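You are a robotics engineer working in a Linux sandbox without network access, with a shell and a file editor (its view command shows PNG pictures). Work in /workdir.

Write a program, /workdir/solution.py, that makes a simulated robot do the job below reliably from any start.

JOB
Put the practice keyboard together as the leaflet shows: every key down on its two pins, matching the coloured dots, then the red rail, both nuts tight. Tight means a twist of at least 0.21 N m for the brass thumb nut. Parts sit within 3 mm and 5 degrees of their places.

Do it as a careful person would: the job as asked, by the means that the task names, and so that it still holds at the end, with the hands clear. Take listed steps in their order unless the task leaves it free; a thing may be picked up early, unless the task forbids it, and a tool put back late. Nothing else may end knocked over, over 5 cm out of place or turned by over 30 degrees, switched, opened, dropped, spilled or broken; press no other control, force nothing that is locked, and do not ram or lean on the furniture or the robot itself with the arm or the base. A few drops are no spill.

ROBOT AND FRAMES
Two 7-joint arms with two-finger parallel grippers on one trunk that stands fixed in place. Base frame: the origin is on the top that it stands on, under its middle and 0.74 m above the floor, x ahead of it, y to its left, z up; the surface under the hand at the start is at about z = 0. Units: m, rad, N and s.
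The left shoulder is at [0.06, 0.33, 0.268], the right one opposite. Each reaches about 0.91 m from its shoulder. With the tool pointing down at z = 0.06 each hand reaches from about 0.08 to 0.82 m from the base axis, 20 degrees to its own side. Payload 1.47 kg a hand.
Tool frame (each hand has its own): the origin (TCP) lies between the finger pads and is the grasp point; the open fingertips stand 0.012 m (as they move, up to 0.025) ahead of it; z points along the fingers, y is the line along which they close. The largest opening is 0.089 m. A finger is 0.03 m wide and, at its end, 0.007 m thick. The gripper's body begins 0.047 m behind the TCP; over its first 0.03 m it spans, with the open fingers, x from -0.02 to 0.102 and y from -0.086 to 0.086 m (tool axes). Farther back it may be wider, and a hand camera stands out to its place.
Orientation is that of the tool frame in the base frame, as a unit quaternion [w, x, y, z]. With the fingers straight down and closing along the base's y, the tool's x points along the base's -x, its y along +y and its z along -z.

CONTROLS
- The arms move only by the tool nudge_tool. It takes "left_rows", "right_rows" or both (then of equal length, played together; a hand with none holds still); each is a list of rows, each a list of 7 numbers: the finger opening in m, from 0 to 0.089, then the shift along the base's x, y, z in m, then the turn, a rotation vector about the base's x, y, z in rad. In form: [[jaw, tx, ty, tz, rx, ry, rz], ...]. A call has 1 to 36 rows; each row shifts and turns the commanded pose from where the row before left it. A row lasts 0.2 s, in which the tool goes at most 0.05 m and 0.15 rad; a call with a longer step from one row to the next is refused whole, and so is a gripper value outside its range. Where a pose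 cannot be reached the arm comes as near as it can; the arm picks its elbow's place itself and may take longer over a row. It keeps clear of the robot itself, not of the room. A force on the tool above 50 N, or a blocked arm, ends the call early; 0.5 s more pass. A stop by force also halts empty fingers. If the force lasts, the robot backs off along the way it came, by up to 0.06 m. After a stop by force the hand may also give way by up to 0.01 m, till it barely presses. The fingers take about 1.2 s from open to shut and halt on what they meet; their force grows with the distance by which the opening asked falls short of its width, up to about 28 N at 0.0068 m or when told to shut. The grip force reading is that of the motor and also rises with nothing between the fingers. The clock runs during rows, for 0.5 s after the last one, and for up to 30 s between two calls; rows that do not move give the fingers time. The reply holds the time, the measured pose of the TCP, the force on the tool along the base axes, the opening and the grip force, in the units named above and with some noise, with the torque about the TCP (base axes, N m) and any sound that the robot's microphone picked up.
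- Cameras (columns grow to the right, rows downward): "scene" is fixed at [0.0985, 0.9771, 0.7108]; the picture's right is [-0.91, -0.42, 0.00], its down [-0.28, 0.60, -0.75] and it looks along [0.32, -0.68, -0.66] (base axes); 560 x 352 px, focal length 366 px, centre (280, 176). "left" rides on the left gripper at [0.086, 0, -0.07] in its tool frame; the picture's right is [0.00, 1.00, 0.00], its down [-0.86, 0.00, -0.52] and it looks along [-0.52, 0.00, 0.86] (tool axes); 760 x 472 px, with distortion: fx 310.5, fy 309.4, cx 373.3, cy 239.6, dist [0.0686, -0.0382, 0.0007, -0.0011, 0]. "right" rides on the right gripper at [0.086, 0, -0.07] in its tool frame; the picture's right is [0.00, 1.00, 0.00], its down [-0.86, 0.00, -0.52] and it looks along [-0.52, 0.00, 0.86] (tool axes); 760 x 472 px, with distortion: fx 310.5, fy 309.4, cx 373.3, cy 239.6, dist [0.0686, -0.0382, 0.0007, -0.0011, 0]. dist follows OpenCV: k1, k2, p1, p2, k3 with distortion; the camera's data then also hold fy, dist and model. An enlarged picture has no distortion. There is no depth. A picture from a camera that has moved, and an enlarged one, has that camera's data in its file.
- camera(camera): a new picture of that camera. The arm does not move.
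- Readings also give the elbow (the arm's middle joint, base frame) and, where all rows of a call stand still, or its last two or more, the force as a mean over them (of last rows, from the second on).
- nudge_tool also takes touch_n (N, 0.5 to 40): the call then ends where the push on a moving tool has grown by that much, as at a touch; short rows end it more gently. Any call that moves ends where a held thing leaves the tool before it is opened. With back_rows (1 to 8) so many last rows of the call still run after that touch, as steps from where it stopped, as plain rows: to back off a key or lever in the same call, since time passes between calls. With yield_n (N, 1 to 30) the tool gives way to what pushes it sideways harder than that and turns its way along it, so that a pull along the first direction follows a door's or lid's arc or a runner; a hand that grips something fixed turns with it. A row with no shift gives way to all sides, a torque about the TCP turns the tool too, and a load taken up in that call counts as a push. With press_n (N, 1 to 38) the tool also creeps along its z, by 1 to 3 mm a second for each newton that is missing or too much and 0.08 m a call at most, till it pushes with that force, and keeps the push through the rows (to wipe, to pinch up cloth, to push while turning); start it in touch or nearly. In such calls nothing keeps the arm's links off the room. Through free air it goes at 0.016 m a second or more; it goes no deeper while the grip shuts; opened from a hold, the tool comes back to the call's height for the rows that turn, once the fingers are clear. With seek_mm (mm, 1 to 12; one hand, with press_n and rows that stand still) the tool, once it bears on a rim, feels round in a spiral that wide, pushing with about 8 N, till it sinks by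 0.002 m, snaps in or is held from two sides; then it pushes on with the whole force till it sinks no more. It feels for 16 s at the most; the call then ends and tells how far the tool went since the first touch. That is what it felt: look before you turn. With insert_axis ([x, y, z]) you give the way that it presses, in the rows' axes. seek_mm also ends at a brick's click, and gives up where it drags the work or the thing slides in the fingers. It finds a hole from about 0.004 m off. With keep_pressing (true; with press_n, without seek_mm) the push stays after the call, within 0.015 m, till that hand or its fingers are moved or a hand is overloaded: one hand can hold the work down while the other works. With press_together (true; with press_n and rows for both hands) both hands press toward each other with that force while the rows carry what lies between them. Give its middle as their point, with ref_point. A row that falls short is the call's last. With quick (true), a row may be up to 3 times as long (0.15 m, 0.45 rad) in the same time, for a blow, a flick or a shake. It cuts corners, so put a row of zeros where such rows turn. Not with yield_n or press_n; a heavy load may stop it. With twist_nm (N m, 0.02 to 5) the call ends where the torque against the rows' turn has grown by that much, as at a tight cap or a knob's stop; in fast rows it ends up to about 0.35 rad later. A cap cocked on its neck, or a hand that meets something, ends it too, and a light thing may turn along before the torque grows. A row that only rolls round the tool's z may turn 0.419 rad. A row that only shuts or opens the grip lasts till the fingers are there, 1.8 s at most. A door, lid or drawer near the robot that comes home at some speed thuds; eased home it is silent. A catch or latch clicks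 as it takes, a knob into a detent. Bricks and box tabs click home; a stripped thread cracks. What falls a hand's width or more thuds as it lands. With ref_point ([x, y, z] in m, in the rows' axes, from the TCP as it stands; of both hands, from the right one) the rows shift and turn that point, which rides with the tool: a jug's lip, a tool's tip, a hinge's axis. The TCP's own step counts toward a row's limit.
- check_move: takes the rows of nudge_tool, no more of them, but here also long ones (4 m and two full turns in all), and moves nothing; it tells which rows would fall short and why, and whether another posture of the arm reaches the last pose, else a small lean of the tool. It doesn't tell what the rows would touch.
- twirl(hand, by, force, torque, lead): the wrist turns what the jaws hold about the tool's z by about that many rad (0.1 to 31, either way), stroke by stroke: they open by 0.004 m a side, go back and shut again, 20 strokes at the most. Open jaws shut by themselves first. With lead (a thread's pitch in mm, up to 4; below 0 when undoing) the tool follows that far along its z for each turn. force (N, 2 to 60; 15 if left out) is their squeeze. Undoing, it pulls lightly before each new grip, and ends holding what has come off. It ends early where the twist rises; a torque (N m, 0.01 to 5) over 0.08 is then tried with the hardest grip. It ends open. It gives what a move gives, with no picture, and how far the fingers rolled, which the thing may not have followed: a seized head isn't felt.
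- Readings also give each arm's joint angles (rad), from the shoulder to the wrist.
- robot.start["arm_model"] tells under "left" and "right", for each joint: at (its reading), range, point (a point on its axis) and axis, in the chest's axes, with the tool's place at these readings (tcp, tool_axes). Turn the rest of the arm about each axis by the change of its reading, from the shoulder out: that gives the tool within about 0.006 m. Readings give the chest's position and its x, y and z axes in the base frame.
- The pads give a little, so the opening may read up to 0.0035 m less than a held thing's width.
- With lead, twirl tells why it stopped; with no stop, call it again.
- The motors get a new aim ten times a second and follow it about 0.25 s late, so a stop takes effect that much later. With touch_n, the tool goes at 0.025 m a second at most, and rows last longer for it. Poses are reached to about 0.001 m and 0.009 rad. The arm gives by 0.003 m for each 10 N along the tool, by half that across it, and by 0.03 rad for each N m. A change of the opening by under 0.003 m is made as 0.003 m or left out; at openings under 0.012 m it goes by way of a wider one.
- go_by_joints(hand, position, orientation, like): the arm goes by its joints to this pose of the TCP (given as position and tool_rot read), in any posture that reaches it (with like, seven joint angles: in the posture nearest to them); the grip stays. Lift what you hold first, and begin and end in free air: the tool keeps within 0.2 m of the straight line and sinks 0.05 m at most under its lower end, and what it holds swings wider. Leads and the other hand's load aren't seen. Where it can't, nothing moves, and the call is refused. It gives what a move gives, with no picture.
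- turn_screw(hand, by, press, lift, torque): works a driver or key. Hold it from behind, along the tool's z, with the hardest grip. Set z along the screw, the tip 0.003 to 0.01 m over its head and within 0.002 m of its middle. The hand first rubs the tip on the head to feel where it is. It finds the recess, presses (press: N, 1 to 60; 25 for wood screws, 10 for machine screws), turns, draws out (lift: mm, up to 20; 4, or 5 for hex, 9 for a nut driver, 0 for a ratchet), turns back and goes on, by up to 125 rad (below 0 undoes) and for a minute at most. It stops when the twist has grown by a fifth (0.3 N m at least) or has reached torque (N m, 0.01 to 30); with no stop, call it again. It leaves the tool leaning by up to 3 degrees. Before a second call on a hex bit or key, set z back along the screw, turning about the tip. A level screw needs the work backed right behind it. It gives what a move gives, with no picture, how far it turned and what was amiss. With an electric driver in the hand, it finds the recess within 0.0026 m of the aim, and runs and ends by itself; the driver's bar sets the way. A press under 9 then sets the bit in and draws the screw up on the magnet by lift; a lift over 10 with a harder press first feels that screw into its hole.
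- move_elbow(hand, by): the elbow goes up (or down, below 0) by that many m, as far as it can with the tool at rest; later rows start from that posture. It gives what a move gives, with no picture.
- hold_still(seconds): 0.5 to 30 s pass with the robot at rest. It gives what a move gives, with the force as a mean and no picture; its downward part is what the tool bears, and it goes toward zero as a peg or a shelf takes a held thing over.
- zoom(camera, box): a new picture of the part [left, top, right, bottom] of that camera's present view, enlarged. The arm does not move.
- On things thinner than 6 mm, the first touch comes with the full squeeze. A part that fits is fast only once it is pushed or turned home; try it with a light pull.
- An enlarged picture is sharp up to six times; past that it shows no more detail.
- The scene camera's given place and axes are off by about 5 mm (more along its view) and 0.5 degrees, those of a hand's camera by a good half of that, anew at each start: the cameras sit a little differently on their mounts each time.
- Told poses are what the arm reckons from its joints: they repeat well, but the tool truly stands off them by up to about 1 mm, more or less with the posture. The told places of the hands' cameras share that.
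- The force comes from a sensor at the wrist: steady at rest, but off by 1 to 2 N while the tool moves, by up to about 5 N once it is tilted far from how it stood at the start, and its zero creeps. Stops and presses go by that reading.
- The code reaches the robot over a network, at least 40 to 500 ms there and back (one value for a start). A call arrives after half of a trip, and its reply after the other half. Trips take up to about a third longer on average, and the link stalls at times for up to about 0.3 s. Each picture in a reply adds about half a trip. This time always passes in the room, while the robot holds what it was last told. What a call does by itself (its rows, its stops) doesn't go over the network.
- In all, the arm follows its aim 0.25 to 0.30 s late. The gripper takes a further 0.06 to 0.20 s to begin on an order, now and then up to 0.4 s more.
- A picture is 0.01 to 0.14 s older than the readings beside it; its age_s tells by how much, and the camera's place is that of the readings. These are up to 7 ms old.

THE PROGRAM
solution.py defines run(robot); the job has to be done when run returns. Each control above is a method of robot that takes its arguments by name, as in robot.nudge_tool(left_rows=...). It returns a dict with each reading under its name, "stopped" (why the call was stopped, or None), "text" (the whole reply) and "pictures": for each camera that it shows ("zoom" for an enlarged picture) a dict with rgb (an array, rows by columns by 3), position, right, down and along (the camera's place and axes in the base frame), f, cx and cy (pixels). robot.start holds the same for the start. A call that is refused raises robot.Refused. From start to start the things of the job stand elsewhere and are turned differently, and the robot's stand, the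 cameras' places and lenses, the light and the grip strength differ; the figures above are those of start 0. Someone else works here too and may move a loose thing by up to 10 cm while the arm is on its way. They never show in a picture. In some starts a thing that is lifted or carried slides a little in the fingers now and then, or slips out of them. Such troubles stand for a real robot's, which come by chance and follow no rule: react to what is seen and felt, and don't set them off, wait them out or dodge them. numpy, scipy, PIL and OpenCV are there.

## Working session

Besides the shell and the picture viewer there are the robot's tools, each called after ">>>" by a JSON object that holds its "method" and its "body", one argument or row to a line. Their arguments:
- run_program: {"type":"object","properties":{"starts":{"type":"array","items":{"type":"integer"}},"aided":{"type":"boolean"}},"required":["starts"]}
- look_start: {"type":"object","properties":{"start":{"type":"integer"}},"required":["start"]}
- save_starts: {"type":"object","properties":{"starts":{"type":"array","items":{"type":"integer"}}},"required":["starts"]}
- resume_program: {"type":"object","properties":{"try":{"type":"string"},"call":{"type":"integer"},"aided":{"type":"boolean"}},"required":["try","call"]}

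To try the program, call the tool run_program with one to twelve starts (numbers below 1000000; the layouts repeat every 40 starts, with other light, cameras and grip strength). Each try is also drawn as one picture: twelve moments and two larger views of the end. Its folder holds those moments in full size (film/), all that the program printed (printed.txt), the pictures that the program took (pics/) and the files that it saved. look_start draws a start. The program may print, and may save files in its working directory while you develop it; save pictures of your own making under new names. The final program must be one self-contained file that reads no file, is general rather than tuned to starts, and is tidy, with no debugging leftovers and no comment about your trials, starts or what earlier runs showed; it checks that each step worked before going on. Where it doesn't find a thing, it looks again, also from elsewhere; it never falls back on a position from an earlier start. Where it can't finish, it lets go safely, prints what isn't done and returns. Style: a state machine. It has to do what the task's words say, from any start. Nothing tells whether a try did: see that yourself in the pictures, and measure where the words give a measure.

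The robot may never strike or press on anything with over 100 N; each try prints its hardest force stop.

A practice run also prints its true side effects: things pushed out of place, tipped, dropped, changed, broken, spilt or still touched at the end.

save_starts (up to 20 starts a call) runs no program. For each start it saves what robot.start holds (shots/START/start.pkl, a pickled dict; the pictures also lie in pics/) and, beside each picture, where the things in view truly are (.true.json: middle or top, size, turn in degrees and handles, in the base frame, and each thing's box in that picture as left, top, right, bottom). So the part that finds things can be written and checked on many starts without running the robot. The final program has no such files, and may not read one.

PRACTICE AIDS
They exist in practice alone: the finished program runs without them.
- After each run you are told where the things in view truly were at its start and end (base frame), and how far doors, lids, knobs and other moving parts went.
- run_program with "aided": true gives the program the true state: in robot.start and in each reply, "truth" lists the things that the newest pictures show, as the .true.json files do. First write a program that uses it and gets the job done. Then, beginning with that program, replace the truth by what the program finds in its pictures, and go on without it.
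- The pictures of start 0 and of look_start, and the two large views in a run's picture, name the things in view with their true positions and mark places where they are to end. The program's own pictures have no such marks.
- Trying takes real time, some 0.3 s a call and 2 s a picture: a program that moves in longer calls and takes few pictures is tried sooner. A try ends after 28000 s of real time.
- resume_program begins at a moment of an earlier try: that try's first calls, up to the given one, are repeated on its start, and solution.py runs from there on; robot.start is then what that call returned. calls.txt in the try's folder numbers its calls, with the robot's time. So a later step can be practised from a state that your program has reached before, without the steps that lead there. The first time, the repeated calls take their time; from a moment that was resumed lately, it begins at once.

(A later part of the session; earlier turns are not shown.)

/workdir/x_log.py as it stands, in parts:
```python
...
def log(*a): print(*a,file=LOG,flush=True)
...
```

>>> {"method": "run_program", "body": {
  "starts": [0,3,8,2],
  "aided": true
}}

```text
start 0: the program ran to its end; ended at 2893 s after 1366 calls; force stops 0; side effects: kb nut1 was dropped, not set down; kb sharp0 was dropped, not set down; kb b was dropped, not set down; kb top c was dropped, not set down; picture: runs/028_start0/film.png
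truly, at the start (base frame, m): key frame middle [0.411, 0.094, 0.042], turned -94.0 degrees; white c key middle [0.483, -0.362, 0.011], turned 99.0 degrees; white d key middle [0.375, 0.323, 0.011], turned -89.0 degrees; white e key middle [0.382, -0.067, 0.011], turned -90.0 degrees; white f key middle [0.42, -0.282, 0.011], turned -88.0 degrees; white g key middle [0.39, 0.244, 0.011], turned -90.0 degrees; white a key middle [0.386, -0.165, 0.011], turned -91.0 degrees; white b key middle [0.302, 0.547, 0.011], turned -115.0 degrees; white top c key middle [0.39, 0.425, 0.011], turned -90.0 degrees; black key middle [0.398, 0.278, 0.017], turned -91.0 degrees; black key middle [0.367, 0.373, 0.017], turned -92.0 degrees; black key middle [0.416, 0.458, 0.017], turned -90.0 degrees; black key middle [0.462, -0.109, 0.017], turned -89.0 degrees; black key middle [0.188, -0.209, 0.017], turned 94.0 degrees; key stop rail middle [0.177, 0.101, 0.007], turned 88.0 degrees; brass thumb nut middle [0.133, 0.146, 0.008], turned -93.0 degrees
truly, at the end (base frame, m): key frame middle [0.412, 0.094, 0.042], turned -94.0 degrees; white c key middle [0.423, 0.176, 0.042], turned -94.0 degrees; white d key middle [0.421, 0.152, 0.042], turned -94.0 degrees; white e key middle [0.42, 0.128, 0.042], turned -94.0 degrees; white f key middle [0.418, 0.105, 0.042], turned -94.0 degrees; white g key middle [0.417, 0.082, 0.042], turned -94.0 degrees; white a key middle [0.415, 0.058, 0.042], turned -94.0 degrees; white b key middle [0.414, 0.035, 0.042], turned -94.0 degrees; white top c key middle [0.412, 0.012, 0.042], turned -93.0 degrees; black key middle [0.445, 0.136, 0.048], turned -94.0 degrees; black key middle [0.447, 0.164, 0.048], turned -94.0 degrees; black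 key middle [0.442, 0.095, 0.048], turned -94.0 degrees; black key middle [0.441, 0.068, 0.048], turned -94.0 degrees; black key middle [0.439, 0.042, 0.048], turned -94.0 degrees; key stop rail middle [0.492, 0.088, 0.064], turned 86.0 degrees; brass thumb nut middle [0.498, 0.192, 0.079], turned -65.0 degrees
Not done: thumb nut 2
fitted 15 {'surv': 19, 'cali': 19, 'choo': 79, 'loca': 30, 'gras': 31, 'carr': 17, 'lowe': 17, 'rele': 15, 'insp': 18, 'drop': 8, 'reco': 9, 'hunt': 25, 'hand': 3, 'shif': 4, 'tigh': 2, 'fini': 1} grip 28.7 real 2967 cpu 285

start 3: the program ran to its end; ended at 1791 s after 761 calls; force stops 0; side effects: none; picture: runs/028_start3/film.png
truly, at the start (base frame, m): key frame middle [0.36, 0.033, 0.042], turned -88.0 degrees; white c key middle [0.444, -0.266, 0.011], turned -93.0 degrees; white d key middle [0.318, 0.28, 0.011], turned -93.0 degrees; white e key middle [0.34, -0.114, 0.011], turned -90.0 degrees; white f key middle [0.334, -0.315, 0.011], turned -91.0 degrees; white g key middle [0.312, 0.2, 0.011], turned -91.0 degrees; white a key middle [0.385, -0.216, 0.011], turned -90.0 degrees; white b key middle [0.334, 0.444, 0.011], turned -90.0 degrees; white top c key middle [0.324, 0.367, 0.011], turned -93.0 degrees; black key middle [0.366, 0.237, 0.017], turned -90.0 degrees; black key middle [0.366, 0.323, 0.017], turned -90.0 degrees; black key middle [0.366, 0.408, 0.017], turned -90.0 degrees; black key middle [0.433, -0.151, 0.017], turned 88.0 degrees; black key middle [0.309, -0.39, 0.017], turned -98.0 degrees; key stop rail middle [0.159, -0.008, 0.007], turned -92.0 degrees; brass thumb nut middle [0.059, 0.223, 0.008], turned -127.0 degrees
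truly, at the end (base frame, m): key frame middle [0.36, 0.033, 0.042], turned -88.0 degrees; white c key middle [0.362, 0.116, 0.042], turned -88.0 degrees; white d key middle [0.363, 0.092, 0.042], turned -88.0 degrees; white e key middle [0.365, 0.069, 0.042], turned -88.0 degrees; white f key middle [0.366, 0.045, 0.042], turned -88.0 degrees; white g key middle [0.366, 0.022, 0.042], turned -88.0 degrees; white a key middle [0.366, -0.002, 0.042], turned -88.0 degrees; white b key middle [0.334, 0.444, 0.011], turned -90.0 degrees; white top c key middle [0.324, 0.367, 0.011], turned -93.0 degrees; black key middle [0.366, 0.237, 0.017], turned -90.0 degrees; black key middle [0.366, 0.323, 0.017], turned -90.0 degrees; black key middle [0.366, 0.408, 0.017], turned -90.0 degrees; black key middle [0.433, -0.151, 0.017], turned 88.0 degrees; black key middle [0.309, -0.39, 0.017], turned -98.0 degrees; key stop rail middle [0.159, -0.008, 0.007], turned -92.0 degrees; brass thumb nut middle [0.091, -0.116, 0.008], turned 67.0 degrees
solution.py:877: RuntimeWarning: invalid value encountered in multiply
  beyond = (points[:, 0] - far) * (points[:, 2] < 0.3)
Not done: white key A
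Not done: white key B
Not done: white key top C
Not done: black key 1
Not done: black key 2
Not done: black key 3
Not done: black key 4
Not done: black key 5
Not done: red rail
Not done: thumb nut 1
Not done: thumb nut 2
fitted 5 {'surv': 17, 'cali': 17, 'choo': 44, 'loca': 10, 'gras': 12, 'carr': 7, 'lowe': 6, 'rele': 6, 'insp': 6, 'drop': 3, 'reco': 5, 'hunt': 15, 'shif': 2, 'hand': 1, 'fini': 1} grip 28.5 real 1794 cpu 382

start 8: the program ran to its end; ended at 1847 s after 881 calls; force stops 0; side effects: none; picture: runs/028_start8/film.png
truly, at the start (base frame, m): key frame middle [0.417, -0.112, 0.042], turned -92.0 degrees; white c key middle [0.307, -0.397, 0.011], turned -89.0 degrees; white d key middle [0.373, 0.129, 0.011], turned -93.0 degrees; white e key middle [0.409, -0.26, 0.011], turned -91.0 degrees; white f key middle [0.481, -0.576, 0.011], turned 78.0 degrees; white g key middle [0.384, 0.041, 0.011], turned -93.0 degrees; white a key middle [0.386, -0.347, 0.011], turned -88.0 degrees; white b key middle [0.373, 0.316, 0.011], turned -89.0 degrees; white top c key middle [0.387, 0.197, 0.011], turned -81.0 degrees; black key middle [0.416, 0.087, 0.017], turned -90.0 degrees; black key middle [0.112, 0.14, 0.017], turned 152.0 degrees; black key middle [0.416, 0.258, 0.017], turned -90.0 degrees; black key middle [0.415, -0.307, 0.017], turned -90.0 degrees; black key middle [0.412, -0.472, 0.017], turned -70.0 degrees; key stop rail middle [0.202, -0.189, 0.007], turned -86.0 degrees; brass thumb nut middle [0.125, -0.053, 0.008], turned 67.0 degrees
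truly, at the end (base frame, m): key frame middle [0.417, -0.112, 0.042], turned -92.0 degrees; white c key middle [0.425, -0.03, 0.042], turned -92.0 degrees; white d key middle [0.424, -0.054, 0.042], turned -92.0 degrees; white e key middle [0.424, -0.078, 0.042], turned -92.0 degrees; white f key middle [0.423, -0.101, 0.042], turned -92.0 degrees; white g key middle [0.422, -0.124, 0.042], turned -91.0 degrees; white a key middle [0.422, -0.148, 0.042], turned -92.0 degrees; white b key middle [0.421, -0.171, 0.042], turned -92.0 degrees; white top c key middle [0.42, -0.195, 0.042], turned -92.0 degrees; black key middle [0.447, -0.164, 0.048], turned -92.0 degrees; black key middle [0.45, -0.068, 0.048], turned -92.0 degrees; black key middle [0.448, -0.137, 0.048], turned -92.0 degrees; black key middle [0.451, -0.041, 0.048], turned -92.0 degrees; black key middle [0.449, -0.11, 0.048], turned -92.0 degrees; key stop rail middle [0.233, -0.081, 0.035], turned 165.0 degrees; brass thumb nut middle [0.115, -0.041, 0.008], turned 107.0 degrees
solution.py:877: RuntimeWarning: invalid value encountered in multiply
  beyond = (points[:, 0] - far) * (points[:, 2] < 0.3)
Not done: red rail
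Not done: thumb nut 1
Not done: thumb nut 2
fitted 13 {'surv': 2, 'cali': 2, 'choo': 59, 'loca': 21, 'gras': 37, 'carr': 14, 'lowe': 14, 'rele': 13, 'insp': 13, 'shif': 4, 'drop': 5, 'reco': 6, 'hunt': 19, 'hand': 3, 'fini': 1} grip 28.9 real 1812 cpu 172

start 2: the program ran to its end; ended at 1567 s after 600 calls; force stops 0; side effects: none; picture: runs/028_start2/film.png
truly, at the start (base frame, m): key frame middle [0.488, -0.014, 0.042], turned 87.0 degrees; white c key middle [0.346, -0.305, 0.011], turned -90.0 degrees; white d key middle [0.366, 0.228, 0.011], turned -88.0 degrees; white e key middle [0.37, -0.171, 0.011], turned -89.0 degrees; white f key middle [0.55, -0.397, 0.011], turned 84.0 degrees; white g key middle [0.386, 0.14, 0.011], turned -87.0 degrees; white a key middle [0.372, -0.245, 0.011], turned -90.0 degrees; white b key middle [0.197, 0.443, 0.011], turned -96.0 degrees; white top c key middle [0.39, 0.315, 0.011], turned -90.0 degrees; black key middle [0.416, 0.187, 0.017], turned -90.0 degrees; black key middle [0.283, 0.272, 0.017], turned 91.0 degrees; black key middle [0.355, 0.366, 0.017], turned -99.0 degrees; black key middle [0.415, -0.207, 0.017], turned -90.0 degrees; black key middle [0.415, -0.341, 0.017], turned -90.0 degrees; key stop rail middle [0.116, 0.059, 0.007], turned 73.0 degrees; brass thumb nut middle [0.295, -0.112, 0.008], turned -121.0 degrees
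truly, at the end (base frame, m): key frame middle [0.488, -0.014, 0.042], turned 87.0 degrees; white c key middle [0.478, -0.095, 0.042], turned 87.0 degrees; white d key middle [0.48, -0.072, 0.042], turned 87.0 degrees; white e key middle [0.481, -0.048, 0.042], turned 87.0 degrees; white f key middle [0.482, -0.025, 0.042], turned 87.0 degrees; white g key middle [0.483, -0.002, 0.042], turned 87.0 degrees; white a key middle [0.451, -0.162, 0.055], turned -166.0 degrees; white b key middle [0.197, 0.443, 0.011], turned -96.0 degrees; white top c key middle [0.39, 0.315, 0.011], turned -90.0 degrees; black key middle [0.416, 0.187, 0.017], turned -90.0 degrees; black key middle [0.283, 0.272, 0.017], turned 91.0 degrees; black key middle [0.355, 0.366, 0.017], turned -99.0 degrees; black key middle [0.415, -0.207, 0.017], turned -90.0 degrees; black key middle [0.415, -0.341, 0.017], turned -90.0 degrees; key stop rail middle [0.116, 0.059, 0.007], turned 73.0 degrees; brass thumb nut middle [0.295, -0.112, 0.008], turned -121.0 degrees
Not done: white key A
Not done: white key B
Not done: white key top C
Not done: black key 1
Not done: black key 2
Not done: black key 3
Not done: black key 4
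Not done: black key 5
Not done: red rail
Not done: thumb nut 1
Not done: thumb nut 2
fitted 5 {'surv': 7, 'cali': 7, 'choo': 40, 'hunt': 19, 'loca': 8, 'gras': 14, 'drop': 3, 'reco': 3, 'carr': 5, 'lowe': 5, 'rele': 5, 'insp': 5, 'fini': 1} grip 28.4 real 1479 cpu 267
```

```bash
cd /workdir; cat > hs.py <<'E'
import sys,re
run=sys.argv[1]; a,b=(int(x) for x in sys.argv[2:4]) if len(sys.argv)>3 else (0,10**6)
L=open(f'runs/{run}/log.txt').read().split('\n'); st=''
for n,l in enumerate(L):
    if l and l[0]!=' ': st=l.split()[0]; head=' '.join(l.split()[:3])
    if not a<=n+1<=b: continue
    t=None
    if 'DROP' in l or 'tilted' in l or 'anyhow' in l or ('missing' in l and st=='hunt') or ('plan' in l and 'SHIFT' in l) or '~' in l: t=l
    elif l.startswith('      !') and not('as much as was asked' in l and st in('shift','lower')) and 'torque grew' not in l: t=l
    elif l.startswith('    F') and (st in('handover',) or st=='grasp' and 'CHOOSE' in l): t=' '.join(l.split()[-1:])+' '+l[l.index(' w '):][:12]
    elif l.startswith('    off') and 'CHOOSE' not in l: t=l
    if t: print(n+1,head,re.sub(r' +',' ',t.strip().replace('nudge_tool ','').replace('the force on the tool changed by as much as was asked','TOUCH').replace('hand out of reach, approached as far as the arm can','OOR'))[:200])
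E
python3 hs.py 028_start0 | head -75
```

```text
2 survey call 0 ~ joints [ 0.5 -0.7 -0.2 2.2 -0.1 1.6 -2.3]
83 choose call 98 ~ joints [ 0.4 -0.7 -0.1 2.2 -0. 1.6 -2.3]
137 grasp call 146 ! DROP 152 white key G [440. 245. 78.]
141 hunt call 156 p54 anyhow G [524. 267. 27.] [ 8. -6. -171.] -0.04 -61
142 hunt call 156 missing {'G': 1} astray []
145 survey call 164 ~ joints [ 0.4 -0.7 -0.1 2.2 -0. 1.6 -2.3]
146 survey call 164 ~ joints [ 0.4 -0.7 -0.1 2.2 -0. 1.6 -2.3]
151 choose call 186 ~ joints [ 0.4 -0.7 -0.1 2.2 -0. 1.6 -2.3]
182 grasp call 213 ! DROP 219 white key A [ 435. -169. 140.]
186 hunt call 223 p74 anyhow A [ 522. -176. 13.] [178. 1. 3.] -0.03 -66
187 hunt call 223 missing {'A': 1} astray []
190 survey call 231 ~ joints [ 0.4 -0.7 -0.1 2.2 -0. 1.6 -2.3]
195 choose call 252 ~ joints [ 0.4 -0.7 -0.1 2.2 -0. 1.6 -2.4]
226 grasp call 278 ! DROP 284 white key B [345. 522. 162.]
228 recover call 285 ~ joints [ 0.4 -0.7 -0.1 2.2 -0. 1.6 -2.4]
231 hunt call 291 p94 anyhow B [406. 491. 15.] [153. 2. 176.] -0.06 -79
232 hunt call 291 missing {'B': 1} astray []
235 survey call 299 ~ joints [ 0.4 -0.7 -0.1 2.2 -0. 1.6 -2.3]
236 survey call 299 ~ joints [ 0.4 -0.7 -0.1 2.2 -0. 1.6 -2.3]
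241 choose call 322 ~ joints [ 0.4 -0.7 -0.1 2.2 -0. 1.6 -2.3]
272 grasp call 347 ! DROP 354 white key top C [476. 304. 171.]
273 grasp call 347 ! 355 ['heard: thud'] [0.48 0.3 0.17]
277 hunt call 358 p114 anyhow top C [533. 299. 16.] [ -3. -0. -133.] 0.37 786
278 hunt call 358 missing {} astray ['top C']
280 choose call 366 plan top C left cost 2.64 open 0.0380 w 0.0200 along 0.012 q 1 pitch 0 [556. 314. 35.] [ -3. -0. -43.] SHIFT
282 grasp call 367 ! 370 stopped in row 21 (left hand): TOUCH [] [0.56 0.35 0.08]
283 grasp call 367 CHOOSE w 0.0384 he
286 hunt call 373 p118 anyhow top C [534. 298. 18.] [ -3. -1. -118.] 0.28 667
287 hunt call 373 missing {} astray ['top C']
289 choose call 381 plan top C left cost 2.23 open 0.0400 w 0.0220 along -0.003 q 1 pitch 0 [541. 310. 41.] [ -3. -1. -28.] SHIFT
291 grasp call 382 ! 386 stopped in row 12 (left hand): TOUCH [] [0.54 0.31 0.04]
292 grasp call 382 CHOOSE w 0.0399 he
295 hunt call 390 ~ joints [ 0.4 -0.7 -0.1 2.2 -0. 1.6 -2.3]
296 hunt call 390 ? tilted 119 white top c key [0.401, 0.32, 0.011] 4.0 90
297 hunt call 390 p122 anyhow top C [402. 319. 12.] [ -5. 0. -90.] 0.82 2079
298 hunt call 390 missing {} astray ['top C']
300 choose call 400 plan top C left cost 2.02 open 0.0400 w 0.0220 along -0.047 q 1 pitch 0 [365. 322. 38.] [-5. 0. 0.] SHIFT
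304 handover call 404 SHIFT w 0.0221 he
310 choose call 419 ~ joints [ 0.4 -0.7 -0.1 2.2 -0. 1.6 -2.3]
341 grasp call 446 ! DROP 452 black key 1 [423. 277. 143.]
342 grasp call 446 ! 453 ['heard: thud'] [0.42 0.28 0.14]
344 recover call 453 ~ joints [ 0.4 -0.7 -0.1 2.2 -0. 1.6 -2.3]
347 hunt call 458 ? tilted 132 black key [0.397, 0.302, 0.006] 54.0 90
348 hunt call 458 p135 anyhow black [398. 302. 7.] [ -3. 0. -95.] 0.64 1477
349 hunt call 458 missing {} astray ['black']
351 choose call 466 ~ joints [ 0.4 -0.6 -0.1 2.2 -0. 1.6 -2.3]
352 choose call 466 plan black left cost 1.87 open 0.0380 w 0.0200 along -0.007 q 1 pitch 0 [392. 297. 30.] [-3. 0. -5.] SHIFT
356 handover call 472 SHIFT w 0.012 hel
362 choose call 487 ~ joints [ 0.4 -0.7 -0.1 2.2 -0.1 1.6 -2.3]
394 grasp call 513 ! DROP 519 black key 2 [439. 458. 166.]
395 grasp call 513 ! 520 ['heard: thud'] [0.44 0.46 0.17]
399 hunt call 523 ? tilted 145 black key [0.421, 0.39, 0.006] 143.0 90
400 hunt call 523 p148 anyhow black [421. 390. 8.] [ 21. 1. 101.] 0.65 1317
401 hunt call 523 missing {} astray ['black']
403 choose call 531 plan black left cost 1.96 open 0.0380 w 0.0200 along -0.007 q -1 pitch 0 [415. 390. 32.] [21. 1. 11.] SHIFT
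407 handover call 537 SHIFT w 0.0128 he
465 grasp call 599 CHOOSE w 0.0189 he
488 inspect call 621 off [0.67 0.18 3.19] INSPECT
495 choose call 626 ~ check left hand would fall short: row 13, 14, 15, 16 (row 13: the arm would meet the other arm; short by 0.024 m and 0.0 rad; no clear posture reaches the last pose from here;
496 choose call 626 ~ check left hand would fall short: row 13, 14, 15, 16 (row 13: the arm would meet the other arm; short by 0.033 m and 0.0 rad; no clear posture reaches the last pose from here;
497 choose call 626 ~ check right hand would fall short: row 8 (row 8: the arm would meet the robot's body; short by 0.015 m and 0.0 rad; another posture of the arm reaches the last pose)
498 choose call 626 ~ check right hand would fall short: row 8 (row 8: the arm would meet the robot's body; short by 0.016 m and 0.0 rad; another posture of the arm reaches the last pose)
499 choose call 626 plan black right cost 1.39 open 0.0188 w 0.0118 along -0.019 q 0 pitch 0 [ 208. -208. 37.] [-176. 0. 0.] SHIFT
503 locate call 634 plan black right cost 1.36 open 0.0188 w 0.0118 along -0.007 q 0 pitch 0 [ 196. -210. 37.] [-176. -0. 0.] SHIFT
510 choose call 649 ~ joints [ 0.4 -0.7 -0.1 2.2 -0. 1.6 -2.3]
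542 grasp call 677 ! DROP 683 red rail [178. 86. 92.]
546 hunt call 687 p185 anyhow rail [183. 98. 9.] [89. 0. 5.] 0.75 1673
547 hunt call 687 missing {} astray []
579 grasp call 727 ! DROP 733 thumb nut 1 [ 194. -134. 138.]
580 grasp call 727 ! 734 ['heard: thud'] [ 0.19 -0.13 0.14]
584 hunt call 737 p197 anyhow nut [171. -76. 9.] [-25. 0. 3.] 0.53 282
585 hunt call 737 missing {} astray []
617 recover call 772 ~ joints [ 0.4 -0.7 -0.1 2.2 -0.1 1.6 -2.3]
620 hunt call 777 p209 anyhow nut [500. 217. 10.] [161. 0. 9.] 0.12 32
621 hunt call 777 missing {'nut': 1} astray []Exception ignored on flushing sys.stdout:
BrokenPipeError: [Errno 32] Broken pipe
```

```bash
cd /workdir && ls && wc -l src/*.py && cat src/a_base.py src/b_shapes.py
```

```text
dev.py
ed.py
geo.py
hs.py
lay.py
m1.py
m2.pkl
m2.py
m3.py
m4.py
m5.py
mont.py
pics
runs
shots
solution.py
src
src_025
start0
summ.py
t1.py
t10.py
t11.py
t12.py
t13.py
t2.py
t3.py
t4.py
t5.py
t6.py
t7.py
t8.py
t9.py
v
x_cam.py
x_drop.py
x_dropper.py
x_key.py
x_log.py
x_nut.py
x_post.py
x_prof.py
x_reach.py
x_step.py
x_under.py
xdbg.py
xlib.py
   88 src/a_base.py
  247 src/b_shapes.py
  386 src/c_vision.py
  211 src/d_arm.py
  182 src/e_job.py
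  597 src/f_machine.py
 1711 total
"""Assembles the practice keyboard: white keys, black keys, stop rail, thumb nuts.

Parts are located by fitting their outlines to the hand cameras' pictures. Each
one is measured again in the fingers, in the same picture as the frame, before
it is lowered on its pins. `Assembly` at the end of the file is the state machine.
"""
import itertools
from collections import Counter
from dataclasses import dataclass
from enum import Enum, auto

import cv2
import numpy as np
from scipy import ndimage
from scipy.optimize import least_squares
from scipy.spatial.transform import Rotation

MM = 1e-3


# ---------------------------------------------------------------- poses

def pose(position=(0, 0, 0), yaw=0.0, pitch=0.0, roll=0.0):
    """A 4x4 transform from a position and turns about z, then y, then x."""
    out = np.eye(4)
    out[:3, :3] = Rotation.from_euler("ZYX", [yaw, pitch, roll]).as_matrix()
    out[:3, 3] = position
    return out


def twists(sixes):
    """4x4 transforms from rows of a shift and a rotation vector."""
    out = np.tile(np.eye(4), (len(sixes), 1, 1))
    out[:, :3, :3] = Rotation.from_rotvec(sixes[:, 3:6]).as_matrix()
    out[:, :3, 3] = sixes[:, :3]
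    return out


def twist(six):
    return twists(np.array([six], float))[0]


def inverse(transform):
    out = np.eye(4)
    out[:3, :3] = transform[:3, :3].T
    out[:3, 3] = -transform[:3, :3].T @ transform[:3, 3]
    return out


def apply(transform, points):
    return np.asarray(points, float) @ transform[:3, :3].T + transform[:3, 3]


def heading(transform):
    """The direction of a pose's x axis, seen from above."""
    return float(np.arctan2(transform[1, 0], transform[0, 0]))


def raised(transform, height):
    return pose((0, 0, height)) @ transform


def flat(transform):
    return pose((*transform[:2, 3], 0), heading(transform))


def apart(a, b):
    """The distance of two poses, seen from above."""
    return np.linalg.norm(a[:2, 3] - b[:2, 3])


def wrap(angle):
    return (angle + np.pi) % (2 * np.pi) - np.pi


def unit(vectors):
    return vectors / np.maximum(np.linalg.norm(vectors, axis=-1, keepdims=True), 1e-12)


# A "hand" pose is the tool's pose with x and z reversed: z points up the fingers,
# x from the camera's side to the far side, and the fingers close along y.
TOOL_TO_HAND = np.diag([-1.0, 1.0, -1.0, 1.0])


def fingertip(opening):
    """How far the fingertips stand below the TCP at this opening."""
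    return float(np.interp(opening, [0, 0.02, 0.036, 0.06, 0.089], [0.025, 0.025, 0.0245, 0.021, 0.012]))


# ---------------------------------------------------------------- the parts' shapes

# Ranges of brightness, log(red / green) and log(green / blue).
MATERIALS = {
    "white": ((105, 300), (-0.06, 0.10), (-0.05, 0.17)),
    "wood": ((55, 300), (0.02, 0.30), (0.20, 0.72)),
    "brown": ((15, 170), (0.25, 0.7), (0.0, 0.7)),
    "black": ((0, 62), (-0.2, 0.2), (-0.2, 0.2)),
    "lead": ((15, 125), (-0.3, 0.12), (-0.3, 0.2)),
    "table": ((40, 300), (-0.16, 0.05), (-0.16, 0.10)),
    "brass": ((45, 240), (0.10, 0.45), (0.62, 2.2)),
    "rail": ((45, 200), (0.68, 1.5), (-0.05, 0.36)),
    "green felt": ((25, 190), (-1.1, -0.36), (0.18, 0.7)),
    "red felt": ((45, 200), (0.72, 1.7), (-0.15, 0.3)),
    "red": ((60, 200), (0.85, 1.9), (-0.1, 0.4)),
    "orange": ((80, 230), (0.30, 0.72), (0.75, 2.4)),
    "yellow": ((90, 240), (-0.05, 0.20), (0.95, 3.5)),
    "green": ((65, 210), (-1.4, -0.5), (0.55, 1.4)),
    "cyan": ((80, 240), (-2.5, -0.5), (-0.2, 0.15)),
    "blue": ((55, 210), (-0.8, -0.15), (-1.2, -0.5)),
    "purple": ((65, 230), (0.45, 1.2), (-1.4, -0.55)),
    "pink": ((110, 250), (0.22, 0.58), (-0.34, -0.05)),
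    "any": ((0, 300), (-9, 9), (-9, 9)),
}
MATERIAL_NAMES = list(MATERIALS)


def with_glare(ranges):
    """A material's ranges, widened for the paler and brighter look that glare gives it."""
    (dark, bright), *tints = ranges
    return [(dark, 1.5 * bright)] + [(min(low, 0.45 * low), max(high, 0.45 * high)) for low, high in tints]


RIM_RANGES = np.array([with_glare(ranges) for ranges in MATERIALS.values()], float)
UP = (0, 0, 1)


class Shape:
    """A rigid part, given in mm: outlines of its faces, colour marks and solid boxes."""

    def __init__(self):
        self.rim = np.zeros((0, 11))    # point, tangent, face normal, material, face breadth
        self.marks = []                 # (points, face normal, material, expected or not)
        self.boxes = []                 # (low corner, high corner)
        self.skin = np.zeros((0, 7))    # all over the boxes: point, normal, material
        self.corners = np.zeros((0, 3))     # a few points along the boxes' edges

    def _add_rim(self, points, tangents, normal, material, breadth):
        rows = np.zeros((len(points), 11))
        rows[:, :3], rows[:, 3:6], rows[:, 6:9] = points * MM, tangents, normal
        rows[:, 9], rows[:, 10] = MATERIAL_NAMES.index(material), breadth * MM
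        self.rim = np.vstack([self.rim, rows])

    def face(self, corners, material, breadth, skip=()):
        """A flat face; its corners run anticlockwise as seen from outside."""
        corners = np.array(corners, float)
        following = np.roll(corners, -1, 0)
        normal = unit(np.cross(corners, following).sum(0))
        for side, (a, b) in enumerate(zip(corners, following)):
            length = np.linalg.norm(b - a)
            if length < 3 or side in skip:
                continue
            count = int(max(3, length / 5))
            margin = min(0.35, 2.5 / length)
            share = np.linspace(margin, 1 - margin, count)[:, None]
            self._add_rim(a + share * (b - a), unit(b - a), normal, material, breadth)

    def top(self, x0, x1, y0, y1, z, material, skip=()):
        corners = [(x0, y0, z), (x1, y0, z), (x1, y1, z), (x0, y1, z)]
        self.face(corners, material, min(x1 - x0, y1 - y0), skip)

    def flank(self, x0, x1, y, z0, z1, side, material):
        """An upright face that looks along +y (side 1) or -y (side -1)."""
        corners = [(x0, y, z0), (x0, y, z1), (x1, y, z1), (x1, y, z0)]
        self.face(corners[::side], material, z1 - z0)

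    def disc(self, x, y, z, radius, material, count=16):
        angle = np.arange(count) * 2 * np.pi / count
        ring = np.c_[np.cos(angle), np.sin(angle), 0 * angle]
        self._add_rim((x, y, z) + radius * ring, np.cross(UP, ring), UP, material, 2 * radius)

    def mark(self, points, material, expected=True, normal=UP):
        points = np.array(points, float).reshape(-1, 3) * MM
        self.marks.append((points, np.array(normal, float), material, expected))

    def box(self, x0, x1, y0, y1, z0, z1, material):
        low, high = np.array([x0, y0, z0]) * MM, np.array([x1, y1, z1]) * MM
        self.boxes.append((low, high))
        self.corners = np.vstack([self.corners, np.array(grid(np.linspace(x0, x1, 5), (y0, y1), (z0, z1))) * MM])
        steps = [np.linspace(a, b, int((b - a) / 0.0025) + 2) for a, b in zip(low, high)]
        for axis, (end, way) in itertools.product(range(3), ((0, -1), (-1, 1))):
            points = grid(*(values[end] if k == axis else values for k, values in enumerate(steps)))
            rest = np.r_[way * np.eye(3)[axis], MATERIAL_NAMES.index(material)]
            self.skin = np.vstack([self.skin, np.c_[points, np.tile(rest, (len(points), 1))]])
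        outside = self.skin[:, :3] + 0.5 * MM * self.skin[:, 3:6]
        self.skin = self.skin[~np.any([within(outside, *box) for box in self.boxes], 0)]

    def paint(self, x0, x1, y0, y1, z0, z1, material):
        chosen = within(self.skin[:, :3] / MM, (x0, y0, z0), (x1, y1, z1))
        self.skin[chosen, 6] = MATERIAL_NAMES.index(material)

    def roof(self, where):
        """Points all over the upper side of the shape at a pose."""
        return apply(where, self.skin[self.skin[:, 3:6] @ where[2, :3] > 0.3, :3])

    @property
    def middle(self):
        return (self.corners.min(0) + self.corners.max(0)) / 2


def within(points, low, high):
    return ((points >= low) & (points <= high)).all(-1)


def grid(xs, ys, zs):
    return list(itertools.product(np.atleast_1d(xs), np.atleast_1d(ys), np.atleast_1d(zs)))


def ring(radius, z, count=8, centre=(0, 0)):
    angle = np.arange(count) * 2 * np.pi / count
    return np.c_[centre[0] + radius * np.cos(angle), centre[1] + radius * np.sin(angle), np.full(count, z)]


# The frame, in mm: x from its front to its back, y to the left, z up from the table.
NOTES = ["C", "D", "E", "F", "G", "A", "B", "top C"]
COLOURS = ["red", "orange", "yellow", "green", "cyan", "blue", "purple", "pink"]
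HEAD_Y = 82.25 - 23.5 * np.arange(8)
LANE_Y = np.r_[94 - 14.1 * (np.arange(5) + 0.5), 23.5 - 94 / 7 * (np.arange(7) + 0.5), -82.25]
WHITE_Y, BLACK_Y = LANE_Y[[0, 2, 4, 5, 7, 9, 11, 12]], LANE_Y[[1, 3, 6, 8, 10]]
WHITE_WIDTH = [12.9] * 3 + [12.23] * 4 + [22.3]
BLACK_WIDTH = 11.8
DOTS_X, WHITE_FRONT_X, BLACK_FRONT_X, WHITE_PIN_X, BLACK_PIN_X = -139.6, -104.2, -58.2, 16.9, 33.9
FELT_Z, FRONT_TIP_Z, PIN_TIP_Z, CHEEK_Z = 30.0, 38.7, 61.5, 57.0
PIN_TIPS = MM * np.array(grid(WHITE_FRONT_X, HEAD_Y, FRONT_TIP_Z) + grid(BLACK_FRONT_X, BLACK_Y, FRONT_TIP_Z)
                         + grid(WHITE_PIN_X, WHITE_Y, PIN_TIP_Z) + grid(BLACK_PIN_X, BLACK_Y, PIN_TIP_Z))
STUD_X, STUD_Y, STUD_TIP_Z = 82.0, 105.0, 83.0


def dots_shape():
    """The row of coloured dots, which stays in sight when the keys are in."""
    shape = Shape()
    for y, colour in zip(HEAD_Y, COLOURS):
        shape.disc(DOTS_X, y, 35.3, 6.5, colour)
        shape.mark(ring(2.5, 35.3, 4, (DOTS_X, y)), colour)
    shape.mark(grid(DOTS_X, HEAD_Y[1:] + 11.75, 35), "white", expected=False)
    return shape


def frame_shape():
    shape = dots_shape()
    for x, ys in ((WHITE_FRONT_X, HEAD_Y), (BLACK_FRONT_X, BLACK_Y)):
        for y in ys:
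            shape.disc(x, y, 19.3, 8.8, "green felt", 12)
    for x, ys in ((WHITE_PIN_X, WHITE_Y), (BLACK_PIN_X, BLACK_Y)):
        for y in ys:
            shape.disc(x, y, 29.5, 5.1, "red felt", 8)
    shape.box(-147, -132, -96, 96, 0, 35, "brown")
    shape.box(-132, 114, -96, 96, 0, 16, "brown")
    shape.box(7, 43, -96, 96, 16, 27, "any")
    shape.box(114, 136, -96, 96, 0, FELT_Z, "green felt")
    for y in (-STUD_Y, STUD_Y):
        shape.box(STUD_X - 3, STUD_X + 3, y - 3, y + 3, CHEEK_Z, STUD_TIP_Z, "any")
    for y0, y1 in ((96, 113), (-113, -96)):
        shape.box(-150, -60, y0, y1, 0, 46, "brown")
        shape.box(-60, 150, y0, y1, 0, CHEEK_Z, "brown")
    shape.paint(-146, -133, -96, 96, 34, 36, "any")
    return shape


def key_tail(shape, x0, x1, half):
    """The bare wooden tail with the balance slot, which is a key's origin."""
    shape.top(x0, x1 - 0.3, 0.15 - half, half - 0.15, 20, "wood", skip=(3,))
    shape.top(-3.3, 3.3, -2.3, 2.3, 20, "any")
    shape.mark(grid(np.linspace(10, x1 - 5, 8), (-2.5, 2.5), 20), "wood")
    shape.mark(grid(x1 + 16, 0, 20), "wood", expected=False)
    shape.box(x0, x1, -half, half, 0, 20, "wood")
    for x in (x1 - 11, x1 - 25):
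        shape.paint(x - 3, x + 3, -20, 20, 7, 13, "lead")
    shape.paint(-3, 3, -2.2, 2.2, -1, 21, "black")


def white_key_shape(index):
    shape = Shape()
    half, mid = WHITE_WIDTH[index] / 2, HEAD_Y[index] - WHITE_Y[index]
    low, high = mid - 11.15, mid + 11.15
    outline = [(-145, low), (-97, low), (-97, -half), (-10, -half), (-10, half), (-97, half), (-97, high), (-145, high)]
    shape.face([(x, y, 22) for x, y in outline], "white", 2 * half)
    shape.disc(-131, mid, 22, 7.3, COLOURS[index])
    shape.mark(ring(3, 22, 4, (-131, mid)), COLOURS[index])
    shape.mark(grid(np.linspace(-92, -15, 6), (3.5 - half, half - 3.5), 22), "white")
    key_tail(shape, -10, 125, half)
    for side, y in ((1, high), (-1, low)):
        shape.flank(-97, 125, side * half, 0, 20, side, "wood")
        shape.flank(-145, -97, y, 0, 20, side, "wood")
    shape.box(-145, -97, low, high, 0, 22, "wood")
    shape.box(-97, -10, -half, half, 0, 22, "wood")
    shape.paint(-146, -10, -20, 20, 20.5, 23, "white")
    shape.paint(-137.5, -124.5, mid - 6.5, mid + 6.5, 21, 23, COLOURS[index])
    return shape


def black_key_shape():
    shape = Shape()
    half, crown = BLACK_WIDTH / 2, 5
    shape.top(-106, -27, -crown, crown, 34, "black")
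    shape.mark(grid(np.linspace(-101, -32, 6), (-2, 2), 34), "black")
    key_tail(shape, -27, 108, half)
    for side in (1, -1):
        slope = [(-111, side * crown, 20), (-106, side * crown, 34), (-27, side * crown, 34), (-27, side * crown, 20)]
        shape.face(slope[::side], "black", 14)
        shape.flank(-111, 108, side * half, 0, 20, side, "wood")
    shape.box(-111, -27, -half, half, 0, 20, "wood")
    shape.box(-107, -27, -crown, crown, 20, 34, "black")
    return shape


def rail_shape():
    shape = Shape()
    shape.top(-113, 113, -11, 11, 14, "rail")
    shape.mark(grid(np.linspace(-95, 95, 9), (-7, 7), 14), "rail")
    for end in (-1, 1):
        shape.mark(grid(109 * end, (-7, 7), 14), "rail")
    shape.mark(grid((-122, 122), 0, 14), "rail", expected=False)
    shape.mark(grid((-60, 0, 60), (-26, 26), 14), "rail", expected=False)
    for side in (1, -1):
        shape.disc(side * STUD_Y, 0, 14, 3.7, "any")
        shape.flank(-113, 113, side * 11, 0, 14, side, "rail")
    shape.box(-113, 113, -11, 11, 0, 14, "rail")
    return shape


def nut_shape():
    shape = Shape()
    shape.disc(0, 0, 16, 13.7, "brass", 32)
    shape.disc(0, 0, 16, 3.1, "any", 12)
    shape.mark(ring(9, 16), "brass")
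    shape.mark(ring(27, 16), "brass", expected=False)
    shape.mark([(0, 0, 16)], "brass", expected=False)
    for long, short in ((13.7, 4), (10, 10), (4, 13.7)):
        shape.box(-long, long, -short, short, 0, 16, "brass")
    return shape


SHAPES = {note: white_key_shape(i) for i, note in enumerate(NOTES)}
SHAPES.update(black=black_key_shape(), rail=rail_shape(), nut=nut_shape(), frame=frame_shape(), dots=dots_shape())
```

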